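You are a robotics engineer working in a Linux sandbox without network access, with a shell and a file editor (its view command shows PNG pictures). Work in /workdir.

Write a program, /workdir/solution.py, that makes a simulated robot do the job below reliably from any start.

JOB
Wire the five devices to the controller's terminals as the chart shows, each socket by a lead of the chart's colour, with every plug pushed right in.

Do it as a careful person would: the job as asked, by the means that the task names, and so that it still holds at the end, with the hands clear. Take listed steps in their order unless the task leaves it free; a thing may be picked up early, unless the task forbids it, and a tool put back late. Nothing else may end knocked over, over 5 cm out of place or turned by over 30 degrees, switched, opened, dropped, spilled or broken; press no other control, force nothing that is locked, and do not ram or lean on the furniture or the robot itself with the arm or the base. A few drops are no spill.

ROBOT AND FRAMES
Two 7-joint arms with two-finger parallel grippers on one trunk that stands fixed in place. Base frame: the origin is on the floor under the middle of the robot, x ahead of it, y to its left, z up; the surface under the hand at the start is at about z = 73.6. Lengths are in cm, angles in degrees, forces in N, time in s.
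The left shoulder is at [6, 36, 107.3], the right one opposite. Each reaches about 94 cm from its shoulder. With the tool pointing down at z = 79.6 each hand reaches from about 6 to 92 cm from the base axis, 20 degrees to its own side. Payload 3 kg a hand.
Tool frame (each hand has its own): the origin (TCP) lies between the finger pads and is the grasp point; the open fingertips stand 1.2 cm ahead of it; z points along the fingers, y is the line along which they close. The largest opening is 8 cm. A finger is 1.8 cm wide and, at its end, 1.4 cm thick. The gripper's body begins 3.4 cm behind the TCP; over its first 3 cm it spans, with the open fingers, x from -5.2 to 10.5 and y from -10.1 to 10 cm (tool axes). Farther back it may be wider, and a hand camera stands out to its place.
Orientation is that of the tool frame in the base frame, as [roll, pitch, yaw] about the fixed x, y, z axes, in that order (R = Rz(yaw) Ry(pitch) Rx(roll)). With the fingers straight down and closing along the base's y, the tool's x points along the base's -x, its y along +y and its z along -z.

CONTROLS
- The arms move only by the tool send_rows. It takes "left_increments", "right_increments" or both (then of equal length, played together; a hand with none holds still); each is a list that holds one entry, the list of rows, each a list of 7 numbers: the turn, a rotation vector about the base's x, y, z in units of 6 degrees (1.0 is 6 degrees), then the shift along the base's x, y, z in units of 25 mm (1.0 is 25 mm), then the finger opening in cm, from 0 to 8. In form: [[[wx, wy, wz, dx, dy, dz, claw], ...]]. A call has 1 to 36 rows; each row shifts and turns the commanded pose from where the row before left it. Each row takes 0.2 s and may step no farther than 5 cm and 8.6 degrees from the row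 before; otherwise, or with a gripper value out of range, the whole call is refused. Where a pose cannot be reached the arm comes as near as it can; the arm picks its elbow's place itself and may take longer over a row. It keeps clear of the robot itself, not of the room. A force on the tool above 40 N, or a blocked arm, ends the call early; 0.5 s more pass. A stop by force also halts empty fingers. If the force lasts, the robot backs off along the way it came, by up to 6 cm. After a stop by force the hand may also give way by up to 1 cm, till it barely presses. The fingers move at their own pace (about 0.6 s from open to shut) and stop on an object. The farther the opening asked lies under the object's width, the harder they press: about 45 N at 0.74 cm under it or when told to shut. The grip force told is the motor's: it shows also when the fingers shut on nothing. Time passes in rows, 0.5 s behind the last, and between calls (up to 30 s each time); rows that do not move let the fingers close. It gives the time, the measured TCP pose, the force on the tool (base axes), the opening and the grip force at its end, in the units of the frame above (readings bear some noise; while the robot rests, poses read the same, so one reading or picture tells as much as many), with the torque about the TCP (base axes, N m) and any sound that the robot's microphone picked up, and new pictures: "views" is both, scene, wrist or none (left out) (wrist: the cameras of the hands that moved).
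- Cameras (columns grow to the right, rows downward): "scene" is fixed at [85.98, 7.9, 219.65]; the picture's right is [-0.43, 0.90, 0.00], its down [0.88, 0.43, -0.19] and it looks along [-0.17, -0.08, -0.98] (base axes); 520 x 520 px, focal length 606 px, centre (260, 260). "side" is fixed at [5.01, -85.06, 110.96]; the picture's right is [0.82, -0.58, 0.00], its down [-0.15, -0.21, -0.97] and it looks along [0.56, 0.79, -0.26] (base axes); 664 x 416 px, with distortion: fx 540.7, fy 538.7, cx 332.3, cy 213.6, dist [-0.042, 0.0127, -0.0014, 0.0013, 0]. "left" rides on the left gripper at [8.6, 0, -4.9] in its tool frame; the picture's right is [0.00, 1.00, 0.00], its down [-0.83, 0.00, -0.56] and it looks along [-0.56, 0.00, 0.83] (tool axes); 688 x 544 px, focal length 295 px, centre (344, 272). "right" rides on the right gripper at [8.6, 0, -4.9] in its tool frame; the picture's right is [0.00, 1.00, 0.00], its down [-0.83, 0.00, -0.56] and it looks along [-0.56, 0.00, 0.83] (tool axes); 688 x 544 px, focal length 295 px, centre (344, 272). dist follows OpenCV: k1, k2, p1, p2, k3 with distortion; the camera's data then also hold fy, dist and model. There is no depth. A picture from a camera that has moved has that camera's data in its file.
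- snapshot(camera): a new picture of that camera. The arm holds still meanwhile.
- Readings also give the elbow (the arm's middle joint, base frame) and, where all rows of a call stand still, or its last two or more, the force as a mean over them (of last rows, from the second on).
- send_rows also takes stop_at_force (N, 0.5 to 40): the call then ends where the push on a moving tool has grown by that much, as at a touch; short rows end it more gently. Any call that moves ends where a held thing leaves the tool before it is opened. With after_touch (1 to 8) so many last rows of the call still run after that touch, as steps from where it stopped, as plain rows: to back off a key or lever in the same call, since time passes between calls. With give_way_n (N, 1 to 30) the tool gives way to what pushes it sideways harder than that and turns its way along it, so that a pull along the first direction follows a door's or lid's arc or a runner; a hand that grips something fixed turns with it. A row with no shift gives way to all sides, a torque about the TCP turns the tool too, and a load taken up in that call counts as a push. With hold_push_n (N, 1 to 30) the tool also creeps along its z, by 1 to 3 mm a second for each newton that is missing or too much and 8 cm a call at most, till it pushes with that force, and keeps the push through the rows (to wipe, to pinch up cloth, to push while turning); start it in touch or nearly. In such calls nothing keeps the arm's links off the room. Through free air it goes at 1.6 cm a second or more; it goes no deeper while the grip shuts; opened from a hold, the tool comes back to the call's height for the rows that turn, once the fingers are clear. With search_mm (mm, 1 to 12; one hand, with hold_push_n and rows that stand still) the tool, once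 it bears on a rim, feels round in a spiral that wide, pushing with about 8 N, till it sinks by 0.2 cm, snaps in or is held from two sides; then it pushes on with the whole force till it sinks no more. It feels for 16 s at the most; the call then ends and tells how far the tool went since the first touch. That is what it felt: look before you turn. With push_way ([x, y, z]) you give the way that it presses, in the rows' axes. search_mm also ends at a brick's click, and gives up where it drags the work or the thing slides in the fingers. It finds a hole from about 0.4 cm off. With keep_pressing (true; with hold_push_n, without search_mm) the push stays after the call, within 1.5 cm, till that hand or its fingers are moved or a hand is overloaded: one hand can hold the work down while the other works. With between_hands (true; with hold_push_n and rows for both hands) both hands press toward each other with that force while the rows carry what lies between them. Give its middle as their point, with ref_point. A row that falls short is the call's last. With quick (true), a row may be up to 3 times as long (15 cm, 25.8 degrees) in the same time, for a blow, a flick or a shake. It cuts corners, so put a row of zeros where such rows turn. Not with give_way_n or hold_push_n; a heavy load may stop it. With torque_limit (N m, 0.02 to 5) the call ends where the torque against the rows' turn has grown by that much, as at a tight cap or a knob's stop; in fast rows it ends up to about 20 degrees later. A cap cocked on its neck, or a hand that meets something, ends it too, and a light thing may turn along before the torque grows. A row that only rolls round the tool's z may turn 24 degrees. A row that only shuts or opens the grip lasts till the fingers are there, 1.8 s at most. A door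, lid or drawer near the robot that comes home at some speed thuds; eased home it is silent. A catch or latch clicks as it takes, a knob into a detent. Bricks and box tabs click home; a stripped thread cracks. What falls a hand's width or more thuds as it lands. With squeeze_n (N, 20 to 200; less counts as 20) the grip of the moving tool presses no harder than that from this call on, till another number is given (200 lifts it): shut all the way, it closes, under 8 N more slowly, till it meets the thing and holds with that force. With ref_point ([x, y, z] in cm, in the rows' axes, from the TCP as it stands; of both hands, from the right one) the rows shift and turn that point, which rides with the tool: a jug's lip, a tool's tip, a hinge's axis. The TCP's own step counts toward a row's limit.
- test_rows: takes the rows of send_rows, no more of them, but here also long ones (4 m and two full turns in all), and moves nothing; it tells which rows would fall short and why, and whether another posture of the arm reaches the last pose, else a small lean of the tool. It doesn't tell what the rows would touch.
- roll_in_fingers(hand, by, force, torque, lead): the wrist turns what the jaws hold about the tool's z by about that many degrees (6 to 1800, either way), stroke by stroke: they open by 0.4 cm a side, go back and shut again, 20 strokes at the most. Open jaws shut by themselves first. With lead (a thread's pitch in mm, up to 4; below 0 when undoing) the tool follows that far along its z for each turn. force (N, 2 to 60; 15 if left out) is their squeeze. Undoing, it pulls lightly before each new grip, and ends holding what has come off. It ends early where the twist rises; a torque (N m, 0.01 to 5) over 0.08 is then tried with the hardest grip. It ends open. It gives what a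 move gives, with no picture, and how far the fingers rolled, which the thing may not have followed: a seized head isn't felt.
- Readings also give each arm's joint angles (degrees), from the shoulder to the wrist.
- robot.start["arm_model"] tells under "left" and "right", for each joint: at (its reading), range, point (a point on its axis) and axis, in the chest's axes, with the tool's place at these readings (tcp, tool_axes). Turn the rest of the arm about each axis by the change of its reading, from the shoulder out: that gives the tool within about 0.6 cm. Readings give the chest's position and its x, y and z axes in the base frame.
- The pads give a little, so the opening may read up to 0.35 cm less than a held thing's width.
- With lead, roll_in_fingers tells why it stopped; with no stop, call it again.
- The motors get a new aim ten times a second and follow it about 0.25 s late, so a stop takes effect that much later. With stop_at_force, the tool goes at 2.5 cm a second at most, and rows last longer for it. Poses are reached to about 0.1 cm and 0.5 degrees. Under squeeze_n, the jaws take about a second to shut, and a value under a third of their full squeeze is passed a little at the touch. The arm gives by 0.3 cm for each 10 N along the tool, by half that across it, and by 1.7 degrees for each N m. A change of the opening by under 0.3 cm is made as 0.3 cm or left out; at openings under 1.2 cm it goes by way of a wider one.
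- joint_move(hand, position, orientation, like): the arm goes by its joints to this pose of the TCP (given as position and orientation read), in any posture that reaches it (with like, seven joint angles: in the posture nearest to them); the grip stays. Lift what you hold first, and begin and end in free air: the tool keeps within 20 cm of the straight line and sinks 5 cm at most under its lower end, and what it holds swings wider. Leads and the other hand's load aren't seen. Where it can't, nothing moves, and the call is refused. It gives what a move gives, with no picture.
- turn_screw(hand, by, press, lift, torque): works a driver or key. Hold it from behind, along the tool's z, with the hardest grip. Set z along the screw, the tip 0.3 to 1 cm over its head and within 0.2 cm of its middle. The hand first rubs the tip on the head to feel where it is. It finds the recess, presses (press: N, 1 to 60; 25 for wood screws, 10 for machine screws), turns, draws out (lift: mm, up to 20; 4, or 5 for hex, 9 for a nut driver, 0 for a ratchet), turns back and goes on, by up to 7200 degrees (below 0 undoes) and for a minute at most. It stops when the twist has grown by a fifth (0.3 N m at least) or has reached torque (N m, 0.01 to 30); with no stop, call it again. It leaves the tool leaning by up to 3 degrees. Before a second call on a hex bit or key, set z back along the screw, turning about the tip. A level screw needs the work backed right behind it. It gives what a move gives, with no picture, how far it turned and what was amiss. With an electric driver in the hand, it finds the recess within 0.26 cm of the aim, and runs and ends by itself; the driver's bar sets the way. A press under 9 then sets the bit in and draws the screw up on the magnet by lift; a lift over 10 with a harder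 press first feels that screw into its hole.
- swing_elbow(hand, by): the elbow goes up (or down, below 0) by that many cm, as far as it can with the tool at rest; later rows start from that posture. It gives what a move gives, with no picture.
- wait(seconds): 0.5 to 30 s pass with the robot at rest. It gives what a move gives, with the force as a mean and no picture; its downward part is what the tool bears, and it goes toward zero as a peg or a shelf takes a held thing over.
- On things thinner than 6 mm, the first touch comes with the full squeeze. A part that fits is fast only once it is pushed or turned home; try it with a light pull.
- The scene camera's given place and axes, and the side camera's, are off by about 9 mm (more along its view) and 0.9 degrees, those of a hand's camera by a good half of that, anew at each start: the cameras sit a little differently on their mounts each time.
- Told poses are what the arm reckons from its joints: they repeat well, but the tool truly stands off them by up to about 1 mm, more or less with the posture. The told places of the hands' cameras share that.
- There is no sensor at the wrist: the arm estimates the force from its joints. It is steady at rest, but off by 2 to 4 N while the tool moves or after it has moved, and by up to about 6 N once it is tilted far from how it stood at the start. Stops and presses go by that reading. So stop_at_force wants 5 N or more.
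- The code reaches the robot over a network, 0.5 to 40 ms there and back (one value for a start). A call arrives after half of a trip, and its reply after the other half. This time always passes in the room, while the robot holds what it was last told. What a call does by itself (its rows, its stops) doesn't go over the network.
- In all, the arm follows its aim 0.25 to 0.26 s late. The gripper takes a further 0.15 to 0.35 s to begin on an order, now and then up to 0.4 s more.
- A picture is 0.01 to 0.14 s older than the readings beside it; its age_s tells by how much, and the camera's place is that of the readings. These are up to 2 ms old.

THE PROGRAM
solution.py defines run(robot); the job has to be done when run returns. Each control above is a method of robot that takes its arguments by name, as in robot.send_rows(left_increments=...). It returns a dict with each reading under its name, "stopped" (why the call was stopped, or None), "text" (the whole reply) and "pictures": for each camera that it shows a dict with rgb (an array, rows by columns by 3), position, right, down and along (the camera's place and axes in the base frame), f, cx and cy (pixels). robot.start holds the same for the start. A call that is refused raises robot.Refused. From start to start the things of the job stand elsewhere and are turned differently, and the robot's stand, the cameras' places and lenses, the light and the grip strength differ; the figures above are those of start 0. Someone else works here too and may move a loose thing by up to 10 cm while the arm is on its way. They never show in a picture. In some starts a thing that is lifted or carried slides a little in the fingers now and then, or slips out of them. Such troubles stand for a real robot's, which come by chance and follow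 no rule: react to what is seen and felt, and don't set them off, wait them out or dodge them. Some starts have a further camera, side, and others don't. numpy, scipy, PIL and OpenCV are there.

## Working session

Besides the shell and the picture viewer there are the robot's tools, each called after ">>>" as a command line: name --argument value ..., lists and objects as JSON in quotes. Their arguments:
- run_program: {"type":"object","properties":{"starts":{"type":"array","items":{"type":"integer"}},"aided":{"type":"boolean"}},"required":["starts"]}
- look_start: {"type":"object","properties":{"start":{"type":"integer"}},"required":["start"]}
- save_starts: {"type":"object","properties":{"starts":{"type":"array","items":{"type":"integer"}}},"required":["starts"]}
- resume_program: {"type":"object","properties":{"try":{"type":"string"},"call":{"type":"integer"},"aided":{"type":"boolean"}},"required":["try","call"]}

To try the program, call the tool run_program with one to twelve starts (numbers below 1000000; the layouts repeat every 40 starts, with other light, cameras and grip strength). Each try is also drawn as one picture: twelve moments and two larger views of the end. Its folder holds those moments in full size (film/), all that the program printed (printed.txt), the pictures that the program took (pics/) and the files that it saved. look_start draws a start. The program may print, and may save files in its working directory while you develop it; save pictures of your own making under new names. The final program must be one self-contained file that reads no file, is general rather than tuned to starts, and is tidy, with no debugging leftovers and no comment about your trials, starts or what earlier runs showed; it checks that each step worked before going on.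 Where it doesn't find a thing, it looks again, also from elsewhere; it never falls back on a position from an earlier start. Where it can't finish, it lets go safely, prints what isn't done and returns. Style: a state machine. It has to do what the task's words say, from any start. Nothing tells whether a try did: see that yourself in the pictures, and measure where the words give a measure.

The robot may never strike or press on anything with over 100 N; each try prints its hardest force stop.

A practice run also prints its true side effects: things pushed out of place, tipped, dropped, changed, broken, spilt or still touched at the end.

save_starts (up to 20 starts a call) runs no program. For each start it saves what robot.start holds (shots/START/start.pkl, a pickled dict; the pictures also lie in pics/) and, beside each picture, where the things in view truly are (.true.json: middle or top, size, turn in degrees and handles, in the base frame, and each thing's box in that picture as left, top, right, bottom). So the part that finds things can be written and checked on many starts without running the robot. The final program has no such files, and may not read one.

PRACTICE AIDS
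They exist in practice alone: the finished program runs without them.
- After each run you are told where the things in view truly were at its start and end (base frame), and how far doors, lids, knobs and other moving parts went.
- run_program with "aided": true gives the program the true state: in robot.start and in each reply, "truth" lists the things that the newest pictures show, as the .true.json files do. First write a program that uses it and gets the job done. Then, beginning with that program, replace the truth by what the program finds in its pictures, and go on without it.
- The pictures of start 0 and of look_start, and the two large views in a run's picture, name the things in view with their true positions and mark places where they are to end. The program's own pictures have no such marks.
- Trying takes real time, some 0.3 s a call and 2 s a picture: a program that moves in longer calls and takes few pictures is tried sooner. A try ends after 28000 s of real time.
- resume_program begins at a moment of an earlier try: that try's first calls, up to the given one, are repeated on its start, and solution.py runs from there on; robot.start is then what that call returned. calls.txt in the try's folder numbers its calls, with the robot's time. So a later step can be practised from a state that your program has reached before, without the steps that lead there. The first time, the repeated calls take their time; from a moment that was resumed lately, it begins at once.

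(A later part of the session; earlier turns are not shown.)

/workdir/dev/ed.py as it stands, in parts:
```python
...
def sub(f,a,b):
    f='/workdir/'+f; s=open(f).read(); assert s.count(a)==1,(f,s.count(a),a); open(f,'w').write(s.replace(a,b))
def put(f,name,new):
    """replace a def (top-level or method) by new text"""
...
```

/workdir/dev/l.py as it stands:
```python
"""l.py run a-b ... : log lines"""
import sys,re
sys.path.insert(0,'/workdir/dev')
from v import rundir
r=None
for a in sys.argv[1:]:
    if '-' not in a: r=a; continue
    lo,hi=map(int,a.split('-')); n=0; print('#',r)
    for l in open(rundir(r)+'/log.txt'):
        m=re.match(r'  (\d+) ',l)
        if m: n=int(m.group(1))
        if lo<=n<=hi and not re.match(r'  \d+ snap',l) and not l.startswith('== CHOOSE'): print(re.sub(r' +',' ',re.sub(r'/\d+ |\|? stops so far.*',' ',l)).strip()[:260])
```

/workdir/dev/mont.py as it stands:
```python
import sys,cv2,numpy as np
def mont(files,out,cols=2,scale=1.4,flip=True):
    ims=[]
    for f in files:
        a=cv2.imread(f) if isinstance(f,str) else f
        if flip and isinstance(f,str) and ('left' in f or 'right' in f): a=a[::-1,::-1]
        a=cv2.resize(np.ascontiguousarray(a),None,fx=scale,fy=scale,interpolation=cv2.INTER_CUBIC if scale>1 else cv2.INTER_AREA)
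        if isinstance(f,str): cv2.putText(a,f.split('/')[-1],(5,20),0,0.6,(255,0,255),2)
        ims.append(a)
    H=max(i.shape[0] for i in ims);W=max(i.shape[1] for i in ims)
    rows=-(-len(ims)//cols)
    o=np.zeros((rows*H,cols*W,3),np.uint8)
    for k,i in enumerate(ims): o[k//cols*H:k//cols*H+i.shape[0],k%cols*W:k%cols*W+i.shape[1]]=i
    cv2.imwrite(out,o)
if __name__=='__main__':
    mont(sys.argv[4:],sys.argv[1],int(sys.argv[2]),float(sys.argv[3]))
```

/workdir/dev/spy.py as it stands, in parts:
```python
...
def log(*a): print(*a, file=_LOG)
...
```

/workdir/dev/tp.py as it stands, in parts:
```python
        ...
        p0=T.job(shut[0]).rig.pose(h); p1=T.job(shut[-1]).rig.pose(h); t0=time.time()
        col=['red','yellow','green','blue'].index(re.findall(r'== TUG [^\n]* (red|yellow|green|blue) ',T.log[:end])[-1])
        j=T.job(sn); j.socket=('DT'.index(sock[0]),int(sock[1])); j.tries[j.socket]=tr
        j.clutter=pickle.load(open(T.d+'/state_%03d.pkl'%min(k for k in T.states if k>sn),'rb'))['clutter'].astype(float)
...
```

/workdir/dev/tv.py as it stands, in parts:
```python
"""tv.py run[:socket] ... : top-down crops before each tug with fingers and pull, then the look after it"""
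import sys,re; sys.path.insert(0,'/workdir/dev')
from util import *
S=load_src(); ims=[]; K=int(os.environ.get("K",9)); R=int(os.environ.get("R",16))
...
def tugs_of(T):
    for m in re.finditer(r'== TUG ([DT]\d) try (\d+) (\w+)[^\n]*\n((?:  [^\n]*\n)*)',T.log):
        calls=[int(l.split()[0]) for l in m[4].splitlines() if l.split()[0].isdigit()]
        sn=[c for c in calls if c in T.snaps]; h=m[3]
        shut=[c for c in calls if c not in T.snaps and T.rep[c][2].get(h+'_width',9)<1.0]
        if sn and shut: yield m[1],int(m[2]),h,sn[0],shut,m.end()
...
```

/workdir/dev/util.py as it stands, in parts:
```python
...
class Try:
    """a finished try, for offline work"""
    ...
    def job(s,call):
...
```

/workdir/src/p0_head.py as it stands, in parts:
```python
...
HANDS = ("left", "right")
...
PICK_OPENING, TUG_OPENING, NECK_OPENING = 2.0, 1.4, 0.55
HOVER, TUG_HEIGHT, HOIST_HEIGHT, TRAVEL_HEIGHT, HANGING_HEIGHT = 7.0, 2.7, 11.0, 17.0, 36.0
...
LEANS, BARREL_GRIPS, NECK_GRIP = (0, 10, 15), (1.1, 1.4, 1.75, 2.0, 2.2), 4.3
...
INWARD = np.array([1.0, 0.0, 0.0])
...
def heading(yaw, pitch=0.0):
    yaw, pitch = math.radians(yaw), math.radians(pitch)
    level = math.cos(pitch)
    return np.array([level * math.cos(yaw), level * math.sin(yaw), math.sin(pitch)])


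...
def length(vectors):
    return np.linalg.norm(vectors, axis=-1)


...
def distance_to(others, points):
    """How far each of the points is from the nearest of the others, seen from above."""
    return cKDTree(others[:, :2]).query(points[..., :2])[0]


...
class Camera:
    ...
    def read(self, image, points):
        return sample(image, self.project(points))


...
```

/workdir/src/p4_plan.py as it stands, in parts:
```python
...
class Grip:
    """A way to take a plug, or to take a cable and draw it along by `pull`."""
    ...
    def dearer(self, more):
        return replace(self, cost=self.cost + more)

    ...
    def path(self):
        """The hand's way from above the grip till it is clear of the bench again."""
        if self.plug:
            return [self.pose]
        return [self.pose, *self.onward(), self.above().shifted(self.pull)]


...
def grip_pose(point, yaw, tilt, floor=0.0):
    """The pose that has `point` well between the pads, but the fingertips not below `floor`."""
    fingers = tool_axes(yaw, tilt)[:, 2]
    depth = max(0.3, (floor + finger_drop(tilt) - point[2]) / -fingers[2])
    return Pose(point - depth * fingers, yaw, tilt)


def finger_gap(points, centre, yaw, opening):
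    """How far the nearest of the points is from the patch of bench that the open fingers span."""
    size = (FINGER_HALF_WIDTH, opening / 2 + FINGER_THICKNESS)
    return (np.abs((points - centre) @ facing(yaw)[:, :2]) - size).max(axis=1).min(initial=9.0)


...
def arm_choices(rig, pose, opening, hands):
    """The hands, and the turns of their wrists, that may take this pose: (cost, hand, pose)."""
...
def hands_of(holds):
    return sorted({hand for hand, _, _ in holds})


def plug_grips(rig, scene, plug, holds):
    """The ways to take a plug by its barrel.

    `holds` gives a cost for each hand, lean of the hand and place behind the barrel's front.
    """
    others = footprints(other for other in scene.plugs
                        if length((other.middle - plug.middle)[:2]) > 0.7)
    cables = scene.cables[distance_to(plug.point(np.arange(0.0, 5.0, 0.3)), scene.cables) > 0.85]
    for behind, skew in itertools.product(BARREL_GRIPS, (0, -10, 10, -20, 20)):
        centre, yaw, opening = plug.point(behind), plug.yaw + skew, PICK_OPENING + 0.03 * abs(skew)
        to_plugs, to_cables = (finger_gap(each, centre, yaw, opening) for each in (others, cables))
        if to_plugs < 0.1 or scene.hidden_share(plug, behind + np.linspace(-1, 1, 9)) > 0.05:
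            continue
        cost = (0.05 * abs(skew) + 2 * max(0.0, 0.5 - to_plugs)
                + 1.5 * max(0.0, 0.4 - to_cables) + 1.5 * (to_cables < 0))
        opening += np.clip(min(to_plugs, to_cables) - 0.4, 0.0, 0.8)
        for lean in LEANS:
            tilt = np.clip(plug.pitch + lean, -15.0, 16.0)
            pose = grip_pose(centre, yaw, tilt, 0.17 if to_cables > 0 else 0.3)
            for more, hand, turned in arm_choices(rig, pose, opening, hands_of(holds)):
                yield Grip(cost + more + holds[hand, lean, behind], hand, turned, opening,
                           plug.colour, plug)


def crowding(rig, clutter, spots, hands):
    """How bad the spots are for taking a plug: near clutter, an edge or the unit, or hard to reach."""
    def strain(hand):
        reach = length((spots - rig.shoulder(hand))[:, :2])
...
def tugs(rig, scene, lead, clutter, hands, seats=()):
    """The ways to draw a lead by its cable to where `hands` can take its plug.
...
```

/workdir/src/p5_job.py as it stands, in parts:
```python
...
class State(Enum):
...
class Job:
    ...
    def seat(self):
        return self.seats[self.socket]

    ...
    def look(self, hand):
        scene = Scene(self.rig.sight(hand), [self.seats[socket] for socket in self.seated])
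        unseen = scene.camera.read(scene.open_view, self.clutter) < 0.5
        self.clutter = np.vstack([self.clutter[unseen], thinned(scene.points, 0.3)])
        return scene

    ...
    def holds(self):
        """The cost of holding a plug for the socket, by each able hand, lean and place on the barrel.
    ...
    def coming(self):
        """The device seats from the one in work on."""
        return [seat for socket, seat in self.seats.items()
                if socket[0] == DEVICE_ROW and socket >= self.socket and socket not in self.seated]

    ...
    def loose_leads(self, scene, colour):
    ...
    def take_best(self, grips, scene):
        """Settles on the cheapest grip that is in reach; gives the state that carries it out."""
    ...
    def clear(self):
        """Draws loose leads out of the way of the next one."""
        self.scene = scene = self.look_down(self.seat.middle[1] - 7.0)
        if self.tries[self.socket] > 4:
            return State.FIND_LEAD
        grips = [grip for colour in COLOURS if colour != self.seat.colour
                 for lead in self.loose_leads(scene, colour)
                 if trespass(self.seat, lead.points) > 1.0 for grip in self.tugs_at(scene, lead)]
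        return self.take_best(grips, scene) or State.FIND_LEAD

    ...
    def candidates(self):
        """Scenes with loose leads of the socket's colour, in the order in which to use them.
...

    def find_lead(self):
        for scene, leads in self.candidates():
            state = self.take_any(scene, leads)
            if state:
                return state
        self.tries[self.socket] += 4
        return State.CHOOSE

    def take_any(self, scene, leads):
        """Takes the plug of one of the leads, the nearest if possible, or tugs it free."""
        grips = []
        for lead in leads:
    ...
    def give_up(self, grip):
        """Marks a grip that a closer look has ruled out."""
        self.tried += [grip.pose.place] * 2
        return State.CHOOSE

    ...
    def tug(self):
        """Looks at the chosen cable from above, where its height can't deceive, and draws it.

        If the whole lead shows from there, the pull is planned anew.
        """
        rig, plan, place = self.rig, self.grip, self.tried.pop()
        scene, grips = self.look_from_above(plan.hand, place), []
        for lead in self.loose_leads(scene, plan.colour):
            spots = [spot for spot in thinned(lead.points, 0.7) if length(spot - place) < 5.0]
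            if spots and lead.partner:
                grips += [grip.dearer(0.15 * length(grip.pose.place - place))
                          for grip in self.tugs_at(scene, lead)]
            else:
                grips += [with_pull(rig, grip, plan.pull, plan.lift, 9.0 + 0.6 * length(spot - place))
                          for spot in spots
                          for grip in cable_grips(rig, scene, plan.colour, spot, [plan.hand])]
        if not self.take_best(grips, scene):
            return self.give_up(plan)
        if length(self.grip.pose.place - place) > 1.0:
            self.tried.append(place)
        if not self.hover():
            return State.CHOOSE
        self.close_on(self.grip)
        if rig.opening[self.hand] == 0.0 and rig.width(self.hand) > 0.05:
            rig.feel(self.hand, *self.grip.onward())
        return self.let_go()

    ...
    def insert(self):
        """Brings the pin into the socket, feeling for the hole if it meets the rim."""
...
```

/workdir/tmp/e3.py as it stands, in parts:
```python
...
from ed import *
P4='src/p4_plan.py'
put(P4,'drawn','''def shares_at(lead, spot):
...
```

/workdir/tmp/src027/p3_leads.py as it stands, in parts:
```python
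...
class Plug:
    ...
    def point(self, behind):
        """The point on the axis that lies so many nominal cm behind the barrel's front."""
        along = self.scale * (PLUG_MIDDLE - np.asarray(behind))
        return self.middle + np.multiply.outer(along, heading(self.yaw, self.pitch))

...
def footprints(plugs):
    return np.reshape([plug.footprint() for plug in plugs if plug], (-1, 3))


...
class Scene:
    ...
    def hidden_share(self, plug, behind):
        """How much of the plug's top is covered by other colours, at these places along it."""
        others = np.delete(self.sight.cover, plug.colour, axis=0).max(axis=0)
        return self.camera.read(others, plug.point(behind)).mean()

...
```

>>> resume_program --try "027_start9" --call 391

```text
start 9: the program ran to its end; ended at 1335 s after 240 calls; force stops 0; side effects: none; picture: runs/030_start9/film.png
truly, at the start (base frame, cm): red patch lead middle [44.8, 20.9, 74.3]; red plug middle [45.4, 11.1, 74.6], turned 161.0 degrees; red plug middle [48.7, 11.9, 74.6], turned 32.0 degrees; red patch lead middle [66.3, 42.7, 74.3]; red plug middle [65.6, 33.0, 74.6], turned -18.0 degrees; red plug middle [71.4, 34.4, 74.6], turned 128.0 degrees; yellow patch lead middle [53.7, 23.4, 74.9]; yellow plug middle [55.3, 17.1, 74.6], turned -21.0 degrees; yellow plug middle [58.5, 16.1, 74.6], turned -15.0 degrees; yellow patch lead middle [44.5, -19.3, 74.3]; yellow plug middle [46.6, -9.9, 74.6], turned -28.0 degrees; yellow plug middle [51.4, -11.6, 74.6], turned -32.0 degrees; green patch lead middle [48.8, 33.0, 74.3]; green plug middle [50.6, 23.3, 74.6], turned -168.0 degrees; green plug middle [53.8, 24.5, 74.6], turned 22.0 degrees; green patch lead middle [51.3, -33.9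, 74.4]
truly, at the end (base frame, cm): red patch lead middle [56.9, 17.3, 77.2]; red plug middle [64.8, 21.5, 83.8], turned -58.0 degrees; red plug middle [58.7, 20.3, 77.2], turned 110.0 degrees; red patch lead middle [55.8, 12.7, 80.1]; red plug middle [65.5, 18.0, 83.8], turned -119.0 degrees; red plug middle [61.3, 6.3, 77.2], turned 115.0 degrees; yellow patch lead middle [56.4, 8.5, 78.9]; yellow plug middle [62.0, 2.8, 77.3], turned 106.0 degrees; yellow plug middle [66.8, 11.0, 83.8], turned -80.0 degrees; yellow patch lead middle [58.1, 11.4, 77.3]; yellow plug middle [59.4, 16.8, 77.2], turned 100.0 degrees; yellow plug middle [66.1, 14.5, 83.8], turned 98.0 degrees; green patch lead middle [44.5, 40.9, 74.3]; green plug middle [44.4, 30.8, 74.7], turned 12.0 degrees; green plug middle [48.1, 31.9, 74.6], turned -171.0 degrees; green patch lead middle [52.0, -39.3, 74.4]
tries {'D5': 7, 'T3': 2} sounds {'snap', 'pop'} clock 1335.2 gaps {}
```

>>> resume_program --try "027_start26" --call 459

```text
start 26: the program ran to its end; ended at 1176 s after 124 calls; force stops 0; side effects: none; picture: runs/031_start26/film.png
truly, at the start (base frame, cm): red patch lead middle [48.4, 18.2, 75.3]; red plug middle [42.6, 10.3, 75.6], turned 142.0 degrees; red plug middle [45.6, 8.8, 75.6], turned -25.0 degrees; red patch lead middle [63.9, 29.7, 75.5]; red plug middle [64.4, 19.3, 75.6], turned 9.0 degrees; red plug middle [67.5, 21.2, 75.6], turned 6.0 degrees; yellow patch lead middle [46.3, 31.8, 75.4]; yellow plug middle [43.2, 22.1, 75.6], turned 171.0 degrees; yellow plug middle [46.7, 22.2, 75.6], turned 168.0 degrees; yellow patch lead middle [27.0, -26.8, 75.2]; yellow plug middle [30.6, -16.0, 75.6], turned -25.0 degrees; yellow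 plug middle [35.8, -23.5, 75.6], turned -61.0 degrees; green patch lead middle [50.5, 29.9, 75.4]; green plug middle [50.1, 20.3, 75.6], turned -70.0 degrees; green plug middle [53.5, 20.3, 75.6], turned 14.0 degrees; green patch lead middle [45.4, -25.5, 75.3]
truly, at the end (base frame, cm): red patch lead middle [50.6, 10.1, 78.3]; red plug middle [59.5, 11.8, 85.0], turned 54.0 degrees; red plug middle [53.2, 12.4, 78.3], turned 88.0 degrees; red patch lead middle [48.0, 5.7, 81.3]; red plug middle [59.2, 8.2, 85.0], turned -100.0 degrees; red plug middle [51.8, -2.1, 78.3], turned 80.0 degrees; yellow patch lead middle [48.2, 4.9, 78.6]; yellow plug middle [58.8, 4.5, 85.0], turned 85.0 degrees; yellow plug middle [52.8, 8.8, 78.3], turned 83.0 degrees; yellow patch lead middle [47.5, 0.2, 82.4]; yellow plug middle [51.4, -5.8, 78.3], turned -96.0 degrees; yellow plug middle [58.4, 0.9, 85.0], turned 0.0 degrees; green patch lead middle [48.0, -0.9, 78.5]; green plug middle [58.1, -2.7, 85.0], turned -100.0 degrees; green plug middle [52.5, 5.1, 78.3], turned 91.0 degrees; green patch lead middle [39.2, -7.2, 76.0]
tries {'D6': 8} sounds {'snap'} clock 1175.7 gaps {}
```

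```bash
cd /workdir && python3 dev/s.py 30 31 | cut -c1-100; K=8 R=16 python3 dev/tv.py 30.9 31.26 2>/dev/null
```

```text
# 030_start9
  D5/1 CLE 394 FIN 396 398 401 TUGl21 404
  D5/2 CLE 417 FIN 419 421 424 TUGl20 427
  D5/3 CLE 439 FIN 441 443 446 GRAl19 449 CAR ALI 459 INS PRE REL 475 480 484
  D5/4 UNP 486
  D5/5 CLE 495 FIN TUGr12 498
  D5/6 CLE 511 FIN GRAr12 514 CAR ALI 523 SWE ALI 526 SWE ALI 532 INS srch ALI 549 INS srch PRE * RE
  T3/1 FIN 569 571
  D5/7 UNP 574 POP582 CAR ALI 591 INS PRE * REL 606
  T3/2 FIN 609 GRAl0 613 CAR ALI 621 INS * srch PRE REL 631 FIN
# 031_start26
  D6/1 CLE 462 FIN TUGr16 465
  D6/2 CLE 476 FIN TUGl16 480
  D6/3 CLE 493 FIN TUGr18 496
  D6/4 CLE 508 FIN TUGr15 511
  D6/5 CLE 523 FIN GRAr14 526
  D6/6 CLE 528 FIN TUGr17 531
  D6/7 CLE 542 FIN TUGr15 545
  D6/8 CLE 557 FIN GRAr14 560 CAR ALI 569 INS PRE * REL 583 FIN
```

View /workdir/tmp/m.png

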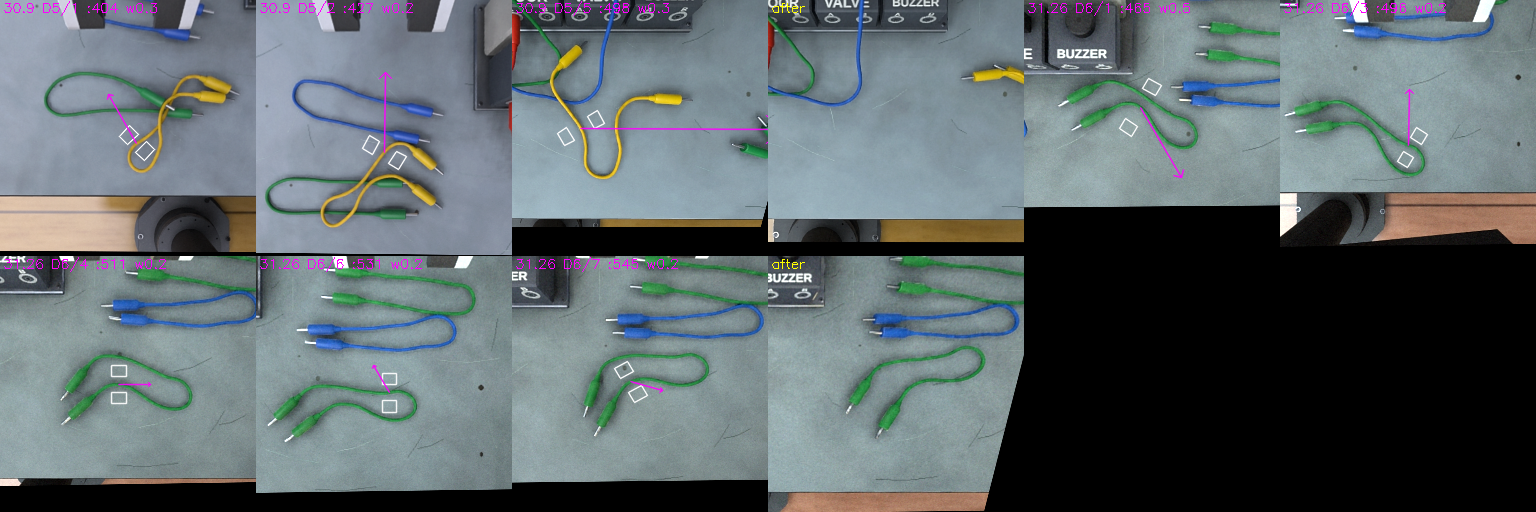

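```bash
cd /workdir && python3 dev/l.py 30.9 453-494 | cut -c1-125; python3 dev/l.py 30.9 532-540 | cut -c1-125; python3 dev/v.py 30.9 4 1.3 crop=200,60,490,330 449 459 475 480 523 526 532 549
```

```text
# 30.9
453 931.7 l[ 4.36 24.83 1.4 ] y-113 t8.2 F[2 0 0] w1.09
== CARRY D5 try 3 left cost 2.78 [ 4.29 24.71 1.4 ] y-113 t8 yellow None
454 939.4 l[ 4.29 24.79 19.44] y-113 t8.2 F[ 2 0 -1] w1.09
455 943.1 l[ 4.29 24.75 27.35] y-113 t8.2 F[ 2 -1 0] w1.09
456 950.8 l[-7.03 -4.92 18.65] y12 t6.1 F[ 2 0 -1] w1.09
457 951.7 l[-5. -1.76 14.97] y-0 t10.1 F[ 1 -2 -1] w1.09
458 954.6 l[-4.97 -1.71 4.07] y-0 t10.1 F[2 0 0] w1.09
== ALIGN D5 try 3 off [0.06 0. 0.83] lean 10.3 skew 0.0
FIT yellow [-4.78 -1.62 3.24] y-0.3 p-1.2 d [ 0.1 0.09 -0. ] dy0.0 dp-1.0 [0.95 0.1 ] c169
FIT yellow [-4.38 -1.62 3.19] y-0.3 p-9.1 d [ 0.5 0.1 -0.05] dy0.0 dp-8.9 [1. 0.19] c44
460 956.0 l[-4.68 -1.92 3.97] y-0 t18.8 F[2 1 0] w1.09
461 957.1 l[-4.1 -1.93 3.93] y0 t19.3 F[ 2 1 -1] w1.09
== INSERT D5 try 3 off [-0.43 0.1 0.97] lean 19.2 skew 0.0
462 958.8 l[-3.01 -1.89 3.97] y0 t19.3 F[1 1 0] w1.09
== PRESS D5 try 3 short 0.74
463 960.9 l[-3.01 -2. 3.91] y-0 t18.9 F[-7 1 -1] w1.09
464 963.0 l[-2.99 -1.97 3.9 ] y-0 t19.1 F[-11 -1 -2] w1.09
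465 965.1 l[-2.97 -1.98 3.87] y-0 t19.1 F[-21 3 0] w1.09
466 967.2 l[-2.86 -1.99 3.86] y0 t19.1 F[-24 1 0] w1.09
467 969.4 l[-2.81 -1.98 3.87] y-0 t19.1 F[-24 0 -3] w1.09
468 971.5 l[-2.7 -2. 3.84] y0 t19.2 F[-28 1 -1] w1.09
469 973.6 l[-2.6 -1.98 3.86] y0 t19.1 F[-28 -1 -1] w1.09
470 975.5 l[-2.53 -1.99 3.88] y0 t19.1 F[-28 0 -1] w1.09
471 976.4 l[-2.51 -1.99 3.88] y0 t19.1 F[-27 0 0] w1.09
472 977.1 l[-2.49 -1.98 3.88] y0 t19.2 F[-27 1 -1] w1.09
== RELEASE D5 try 3 short 0.22
473 978.8 l[-2.48 -2.01 3.88] y0 t19.2 F[ 1 -1 -1] w1.99
474 982.3 l[-3.44 -1.48 10.68] y1 t20.2 F[ 4 0 -1] w1.99
GAP D5 inf
476 984.6 l[ 4.02 -4.26 20.28] y1 t0.9 F[ 2 -1 0] w1.99
478 986.9 l[ 2.38 -2.91 23.33] y-19 t1.2 F[2 0 0] w1.99
479 988.8 l[ 2.63 -4.73 20.11] y0 t-0.3 F[2 2 0] w1.99
GAP D5 inf
481 991.2 l[-0.41 1.2 20.1 ] y0 t-0.1 F[ 2 0 -1] w1.99
482 993.3 l[-0.35 1.24 20.12] y0 t0.1 F[ 3 1 -1] w1.99 JOINT [-15 34 49 105 -30 56 58] [ 30 24 -2 106 1 50 38]
483 994.2 l[-0.37 1.24 20.1 ] y0 t0.1 F[ 2 1 -1] w1.99
GAP D5 inf
== UNPLUG D5 try 4
485 996.7 l[-1.67 -1.82 10.45] y0 t-0.2 F[ 2 1 -3] w1.99
GAP D5 inf
487 999.6 l[-1.69 -1.81 5.67] y0 t-0.2 F[0 1 0] w1.99
488 1000.9 l[-1.69 -1.77 3.86] y-0 t0.4 F[1 1 1] w1.99
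489 1002.2 l[-1.67 -1.75 3.56] y-0 t0.4 F[1 1 1] w1.99
490 1003.5 l[-1.69 -1.75 3.51] y-0 t0.5 F[1 1 1] w0.00
491 1004.8 l[-1.71 -1.76 3.5 ] y-0 t0.3 F[0 1 0] w1.99
492 1008.1 l[-1.67 -1.77 10.47] y-0 t0.2 F[2 1 1] w1.99
== CLEAR D5 try 5
493 1012.7 l[-9.94 56. 25.96] y-0 t0.2 F[ 3 1 -1] w1.99
494 1016.4 r[-4.67 -8.76 22.35] y-0 t-21.2 F[ 0 -1 0] w1.99
# 30.9
FIT yellow [-4.84 -1.79 3.16] y0.1 p0.5 d [-0.05 -0.02 0. ] dy0.0 dp0.5 [0.9 0.44] c685
FIT yellow [-5.27 -1.72 3.17] y0.1 p-10.8 d [-0.48 0.05 0.01] dy0.0 dp-10.8 [0.98 0.43] c370
533 1119.3 r[-4.03 -1.86 3.61] y-0 t9.7 F[-1 0 -2] w1.09
534 1120.4 r[-3.58 -2.03 3.58] y-0 t10.1 F[-1 0 -2] w1.09
== INSERT D5 try 6 off [-0.02 0.15 0.41] lean 9.9 skew 0.0
535 1121.7 r[-3.42 -1.95 3.55] y-0 t10.1 F[-2 0 -1] w1.09 STOP asked
536 1129.9 r[-2.94 -1.86 3.41] y0 t9.4 F[ 0 1 -1] w1.09 STOP it sank and bears again, or is held from two sides the right too
537 1132.0 r[-2.94 -1.85 3.41] y0 t9.3 F[-10 -1 3] w1.09
538 1134.1 r[-2.92 -1.84 3.43] y0 t9.0 F[-18 -2 4] w1.09
539 1136.0 r[-2.92 -1.83 3.43] y0 t9.1 F[-16 -1 2] w1.09
540 1137.9 r[-2.92 -1.83 3.43] y0 t9.1 F[-19 -2 2] w1.09
```

View /workdir/tmp/m.png

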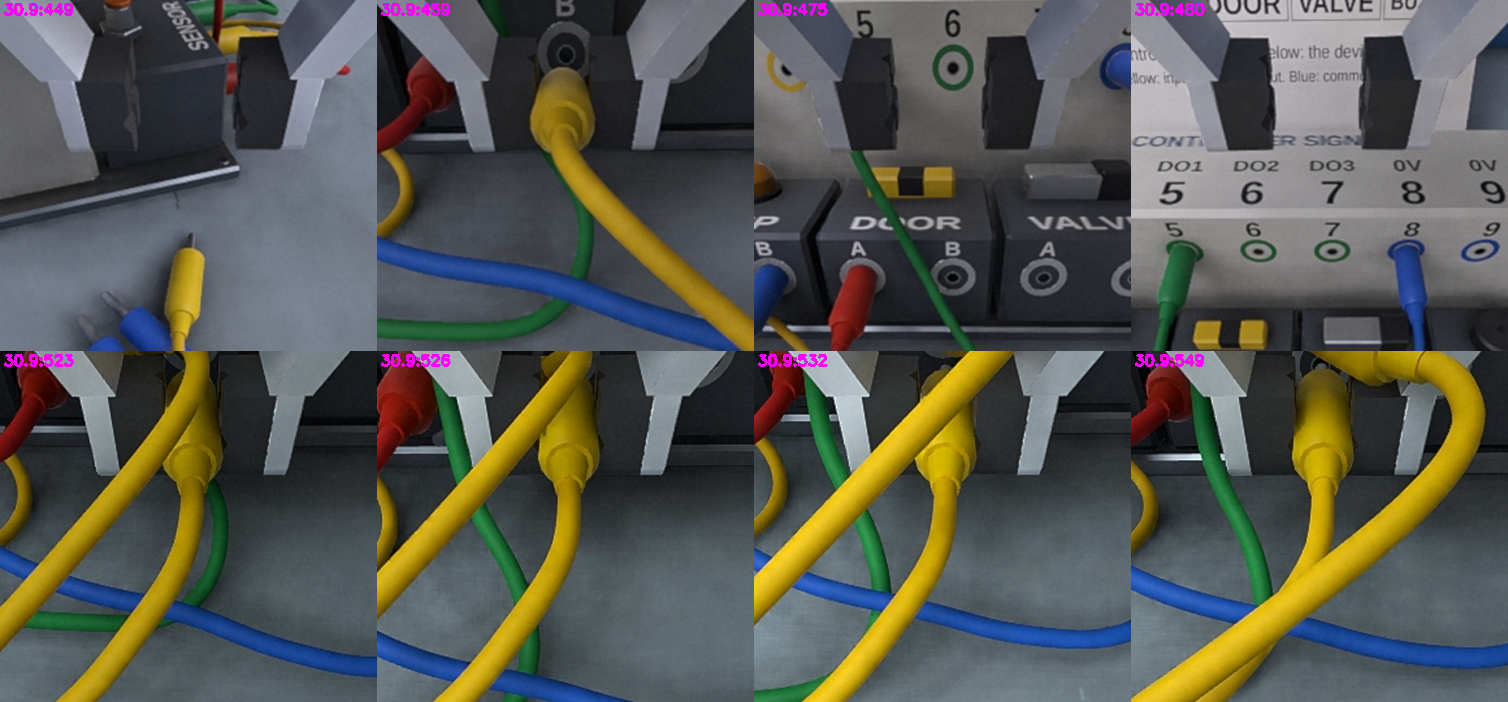

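```bash
cd /workdir && python3 - <<'E'
import sys; sys.path.insert(0,'dev')
from ed import *
P='src/p4_plan.py'
put(P,'plug_grips','''def plug_grips(rig, scene, plug, holds):
    """The ways to take a plug by its barrel: squarely, or where room is short, askew or off centre.

    `holds` gives a cost for each hand, lean of the hand and place behind the barrel's front.
    """
    others = footprints(other for other in scene.plugs
                        if length((other.middle - plug.middle)[:2]) > 0.7)
    cables = scene.cables[distance_to(plug.point(np.arange(0.0, 5.0, 0.3)), scene.cables) > 0.85]
    ways = ([(skew, 0.0) for skew in (0, -10, 10, -20, 20)]
            + [(0, aside) for aside in (-0.18, 0.18, -0.33, 0.33)])
    for behind, (skew, aside) in itertools.product(BARREL_GRIPS, ways):
        yaw, opening = plug.yaw + skew, PICK_OPENING + 0.03 * abs(skew)
        centre = plug.point(behind) + aside * heading(yaw + 90)
        to_plugs, to_cables = (finger_gap(each, centre, yaw, opening) for each in (others, cables))
        if to_plugs < -0.05 or scene.hidden_share(plug, behind + np.linspace(-1, 1, 9)) > 0.05:
            continue
        cost = (0.05 * abs(skew) + 7.0 * aside ** 2
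                + 2.0 * max(0.0, 0.5 - to_plugs) + 25.0 * max(0.0, 0.08 - to_plugs)
                + 1.5 * max(0.0, 0.4 - to_cables) + 1.5 * (to_cables < 0))
        opening += np.clip(min(to_plugs, to_cables) - 0.4, 0.0, 0.8)
        for lean in LEANS:
            tilt = np.clip(plug.pitch + lean, -15.0, 16.0)
            pose = grip_pose(centre, yaw, tilt, 0.17 if to_cables > 0 else 0.3)
            for more, hand, turned in arm_choices(rig, pose, opening, hands_of(holds)):
                yield Grip(cost + more + holds[hand, lean, behind], hand, turned, opening,
                           plug.colour, plug)
''')
E
cat > tmp/cnt.py <<'E'
import sys; sys.path.insert(0,'/workdir/dev')
from tv import *
import time
out=[]
for d in sorted(glob.glob('runs/027_start*')+glob.glob('runs/031_start*')):
    r=os.path.basename(d); r=str(int(r[:3]))+'.'+r.split('start')[1]; T=Try(S,r)
    for sock,tr,h,sn,shut,end in tugs_of(T):
        col=['red','yellow','green','blue'].index(re.findall(r'== TUG [^\n]* (red|yellow|green|blue) ',T.log[:end])[-1])
        j=T.job(sn); j.socket=('DT'.index(sock[0]),int(sock[1]))
        if j.seat.colour!=col: continue
        sc=j.look(h); c=T.job(shut[0]).rig.pose(h).place; t0=time.time()
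        G=[g.cost for l in j.loose_leads(sc,col) if l.plug and S.length(l.points-c).min()<3 for g in S.plug_grips(j.rig,sc,l.plug,j.holds())]
        out.append(min(G+[99]))
        if out[-1]<9: print(r,sock,tr,round(out[-1],1),'%.1fs'%(time.time()-t0),end='; ')
print(len(out),sum(o<3.2 for o in out))
E
python3 tmp/cnt.py
```

```text
27.11 D6 1 3.2 0.1s; 27.11 D7 1 3.6 0.1s; 27.11 D7 2 1.6 0.1s; 27.14 D5 2 1.5 0.2s; 27.19 D2 3 1.7 0.1s; 27.20 D9 1 7.9 0.1s; 27.22 D2 1 5.4 0.3s; 27.24 D2 2 1.6 0.1s; 27.24 D4 4 2.2 0.1s; 27.25 D5 1 1.7 0.1s; 27.26 D4 1 2.7 0.1s; 27.26 D6 2 1.7 0.2s; 27.26 D6 6 2.7 0.2s; 27.9 D8 1 1.1 0.2s; 27.9 D8 2 1.0 0.1s; 27.9 D8 3 2.0 0.1s; 31.26 D6 4 6.2 0.2s; 31.26 D6 6 1.6 0.2s; 77 14
```

```bash
cd /workdir && python3 - <<'E'
import sys; sys.path.insert(0,'dev')
from ed import *
J='src/p5_job.py'
put(J,'tugs_at','''    def grips_on(self, scene, lead):
        """The ways to take or free a lead of the socket's colour, or to draw another away."""
        rig, holds, grips = self.rig, self.holds(), []
        if lead.colour != self.seat.colour:
            return list(tugs(rig, scene, lead, self.clutter, HANDS, self.coming()))
        if lead.plug:
            burdened = scene.hidden_share(lead.plug, np.arange(3.0, 7.0, 0.1)) > 0.04
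            grips = [grip.dearer(4.0 * burdened) for grip in plug_grips(rig, scene, lead.plug, holds)]
        if self.tried or min((grip.cost for grip in grips), default=np.inf) > 2.5:
            stubborn = self.tries[self.socket] % 4 == 0
            grips += [replace(grip, lift=HOIST_HEIGHT) if stubborn else grip
                      for grip in tugs(rig, scene, lead, self.clutter, hands_of(holds))]
        return grips
''')
put(J,'take_any','')
put(J,'find_lead','''    def find_lead(self):
        """Picks a lead of the socket's colour, the nearest if possible, to take or to tug free."""
        for scene, leads in self.candidates():
            grips = [grip.dearer(0.4 * length(lead.points.mean(axis=0) + 13.0 * INWARD))
                     for lead in leads for grip in self.grips_on(scene, lead)]
            state = self.take_best(grips, scene)
            if state:
                return state
        self.tries[self.socket] += 4
        return State.CHOOSE
''')
s=open(J).read().replace('self.tugs_at','self.grips_on'); open(J,'w').write(s)
sub(J,'''            return self.give_up(plan)
        if length(self.grip.pose.place - place) > 1.0:
''','''            return self.give_up(plan)
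        if self.grip.plug:
            return State.GRASP
        if length(self.grip.pose.place - place) > 1.0:
''')
sub(J,"If the whole lead shows from there, the pull is planned anew.","If the whole lead shows from there, the grip is planned anew.")
E
python3 dev/build.py
```

```text
(no output)
```

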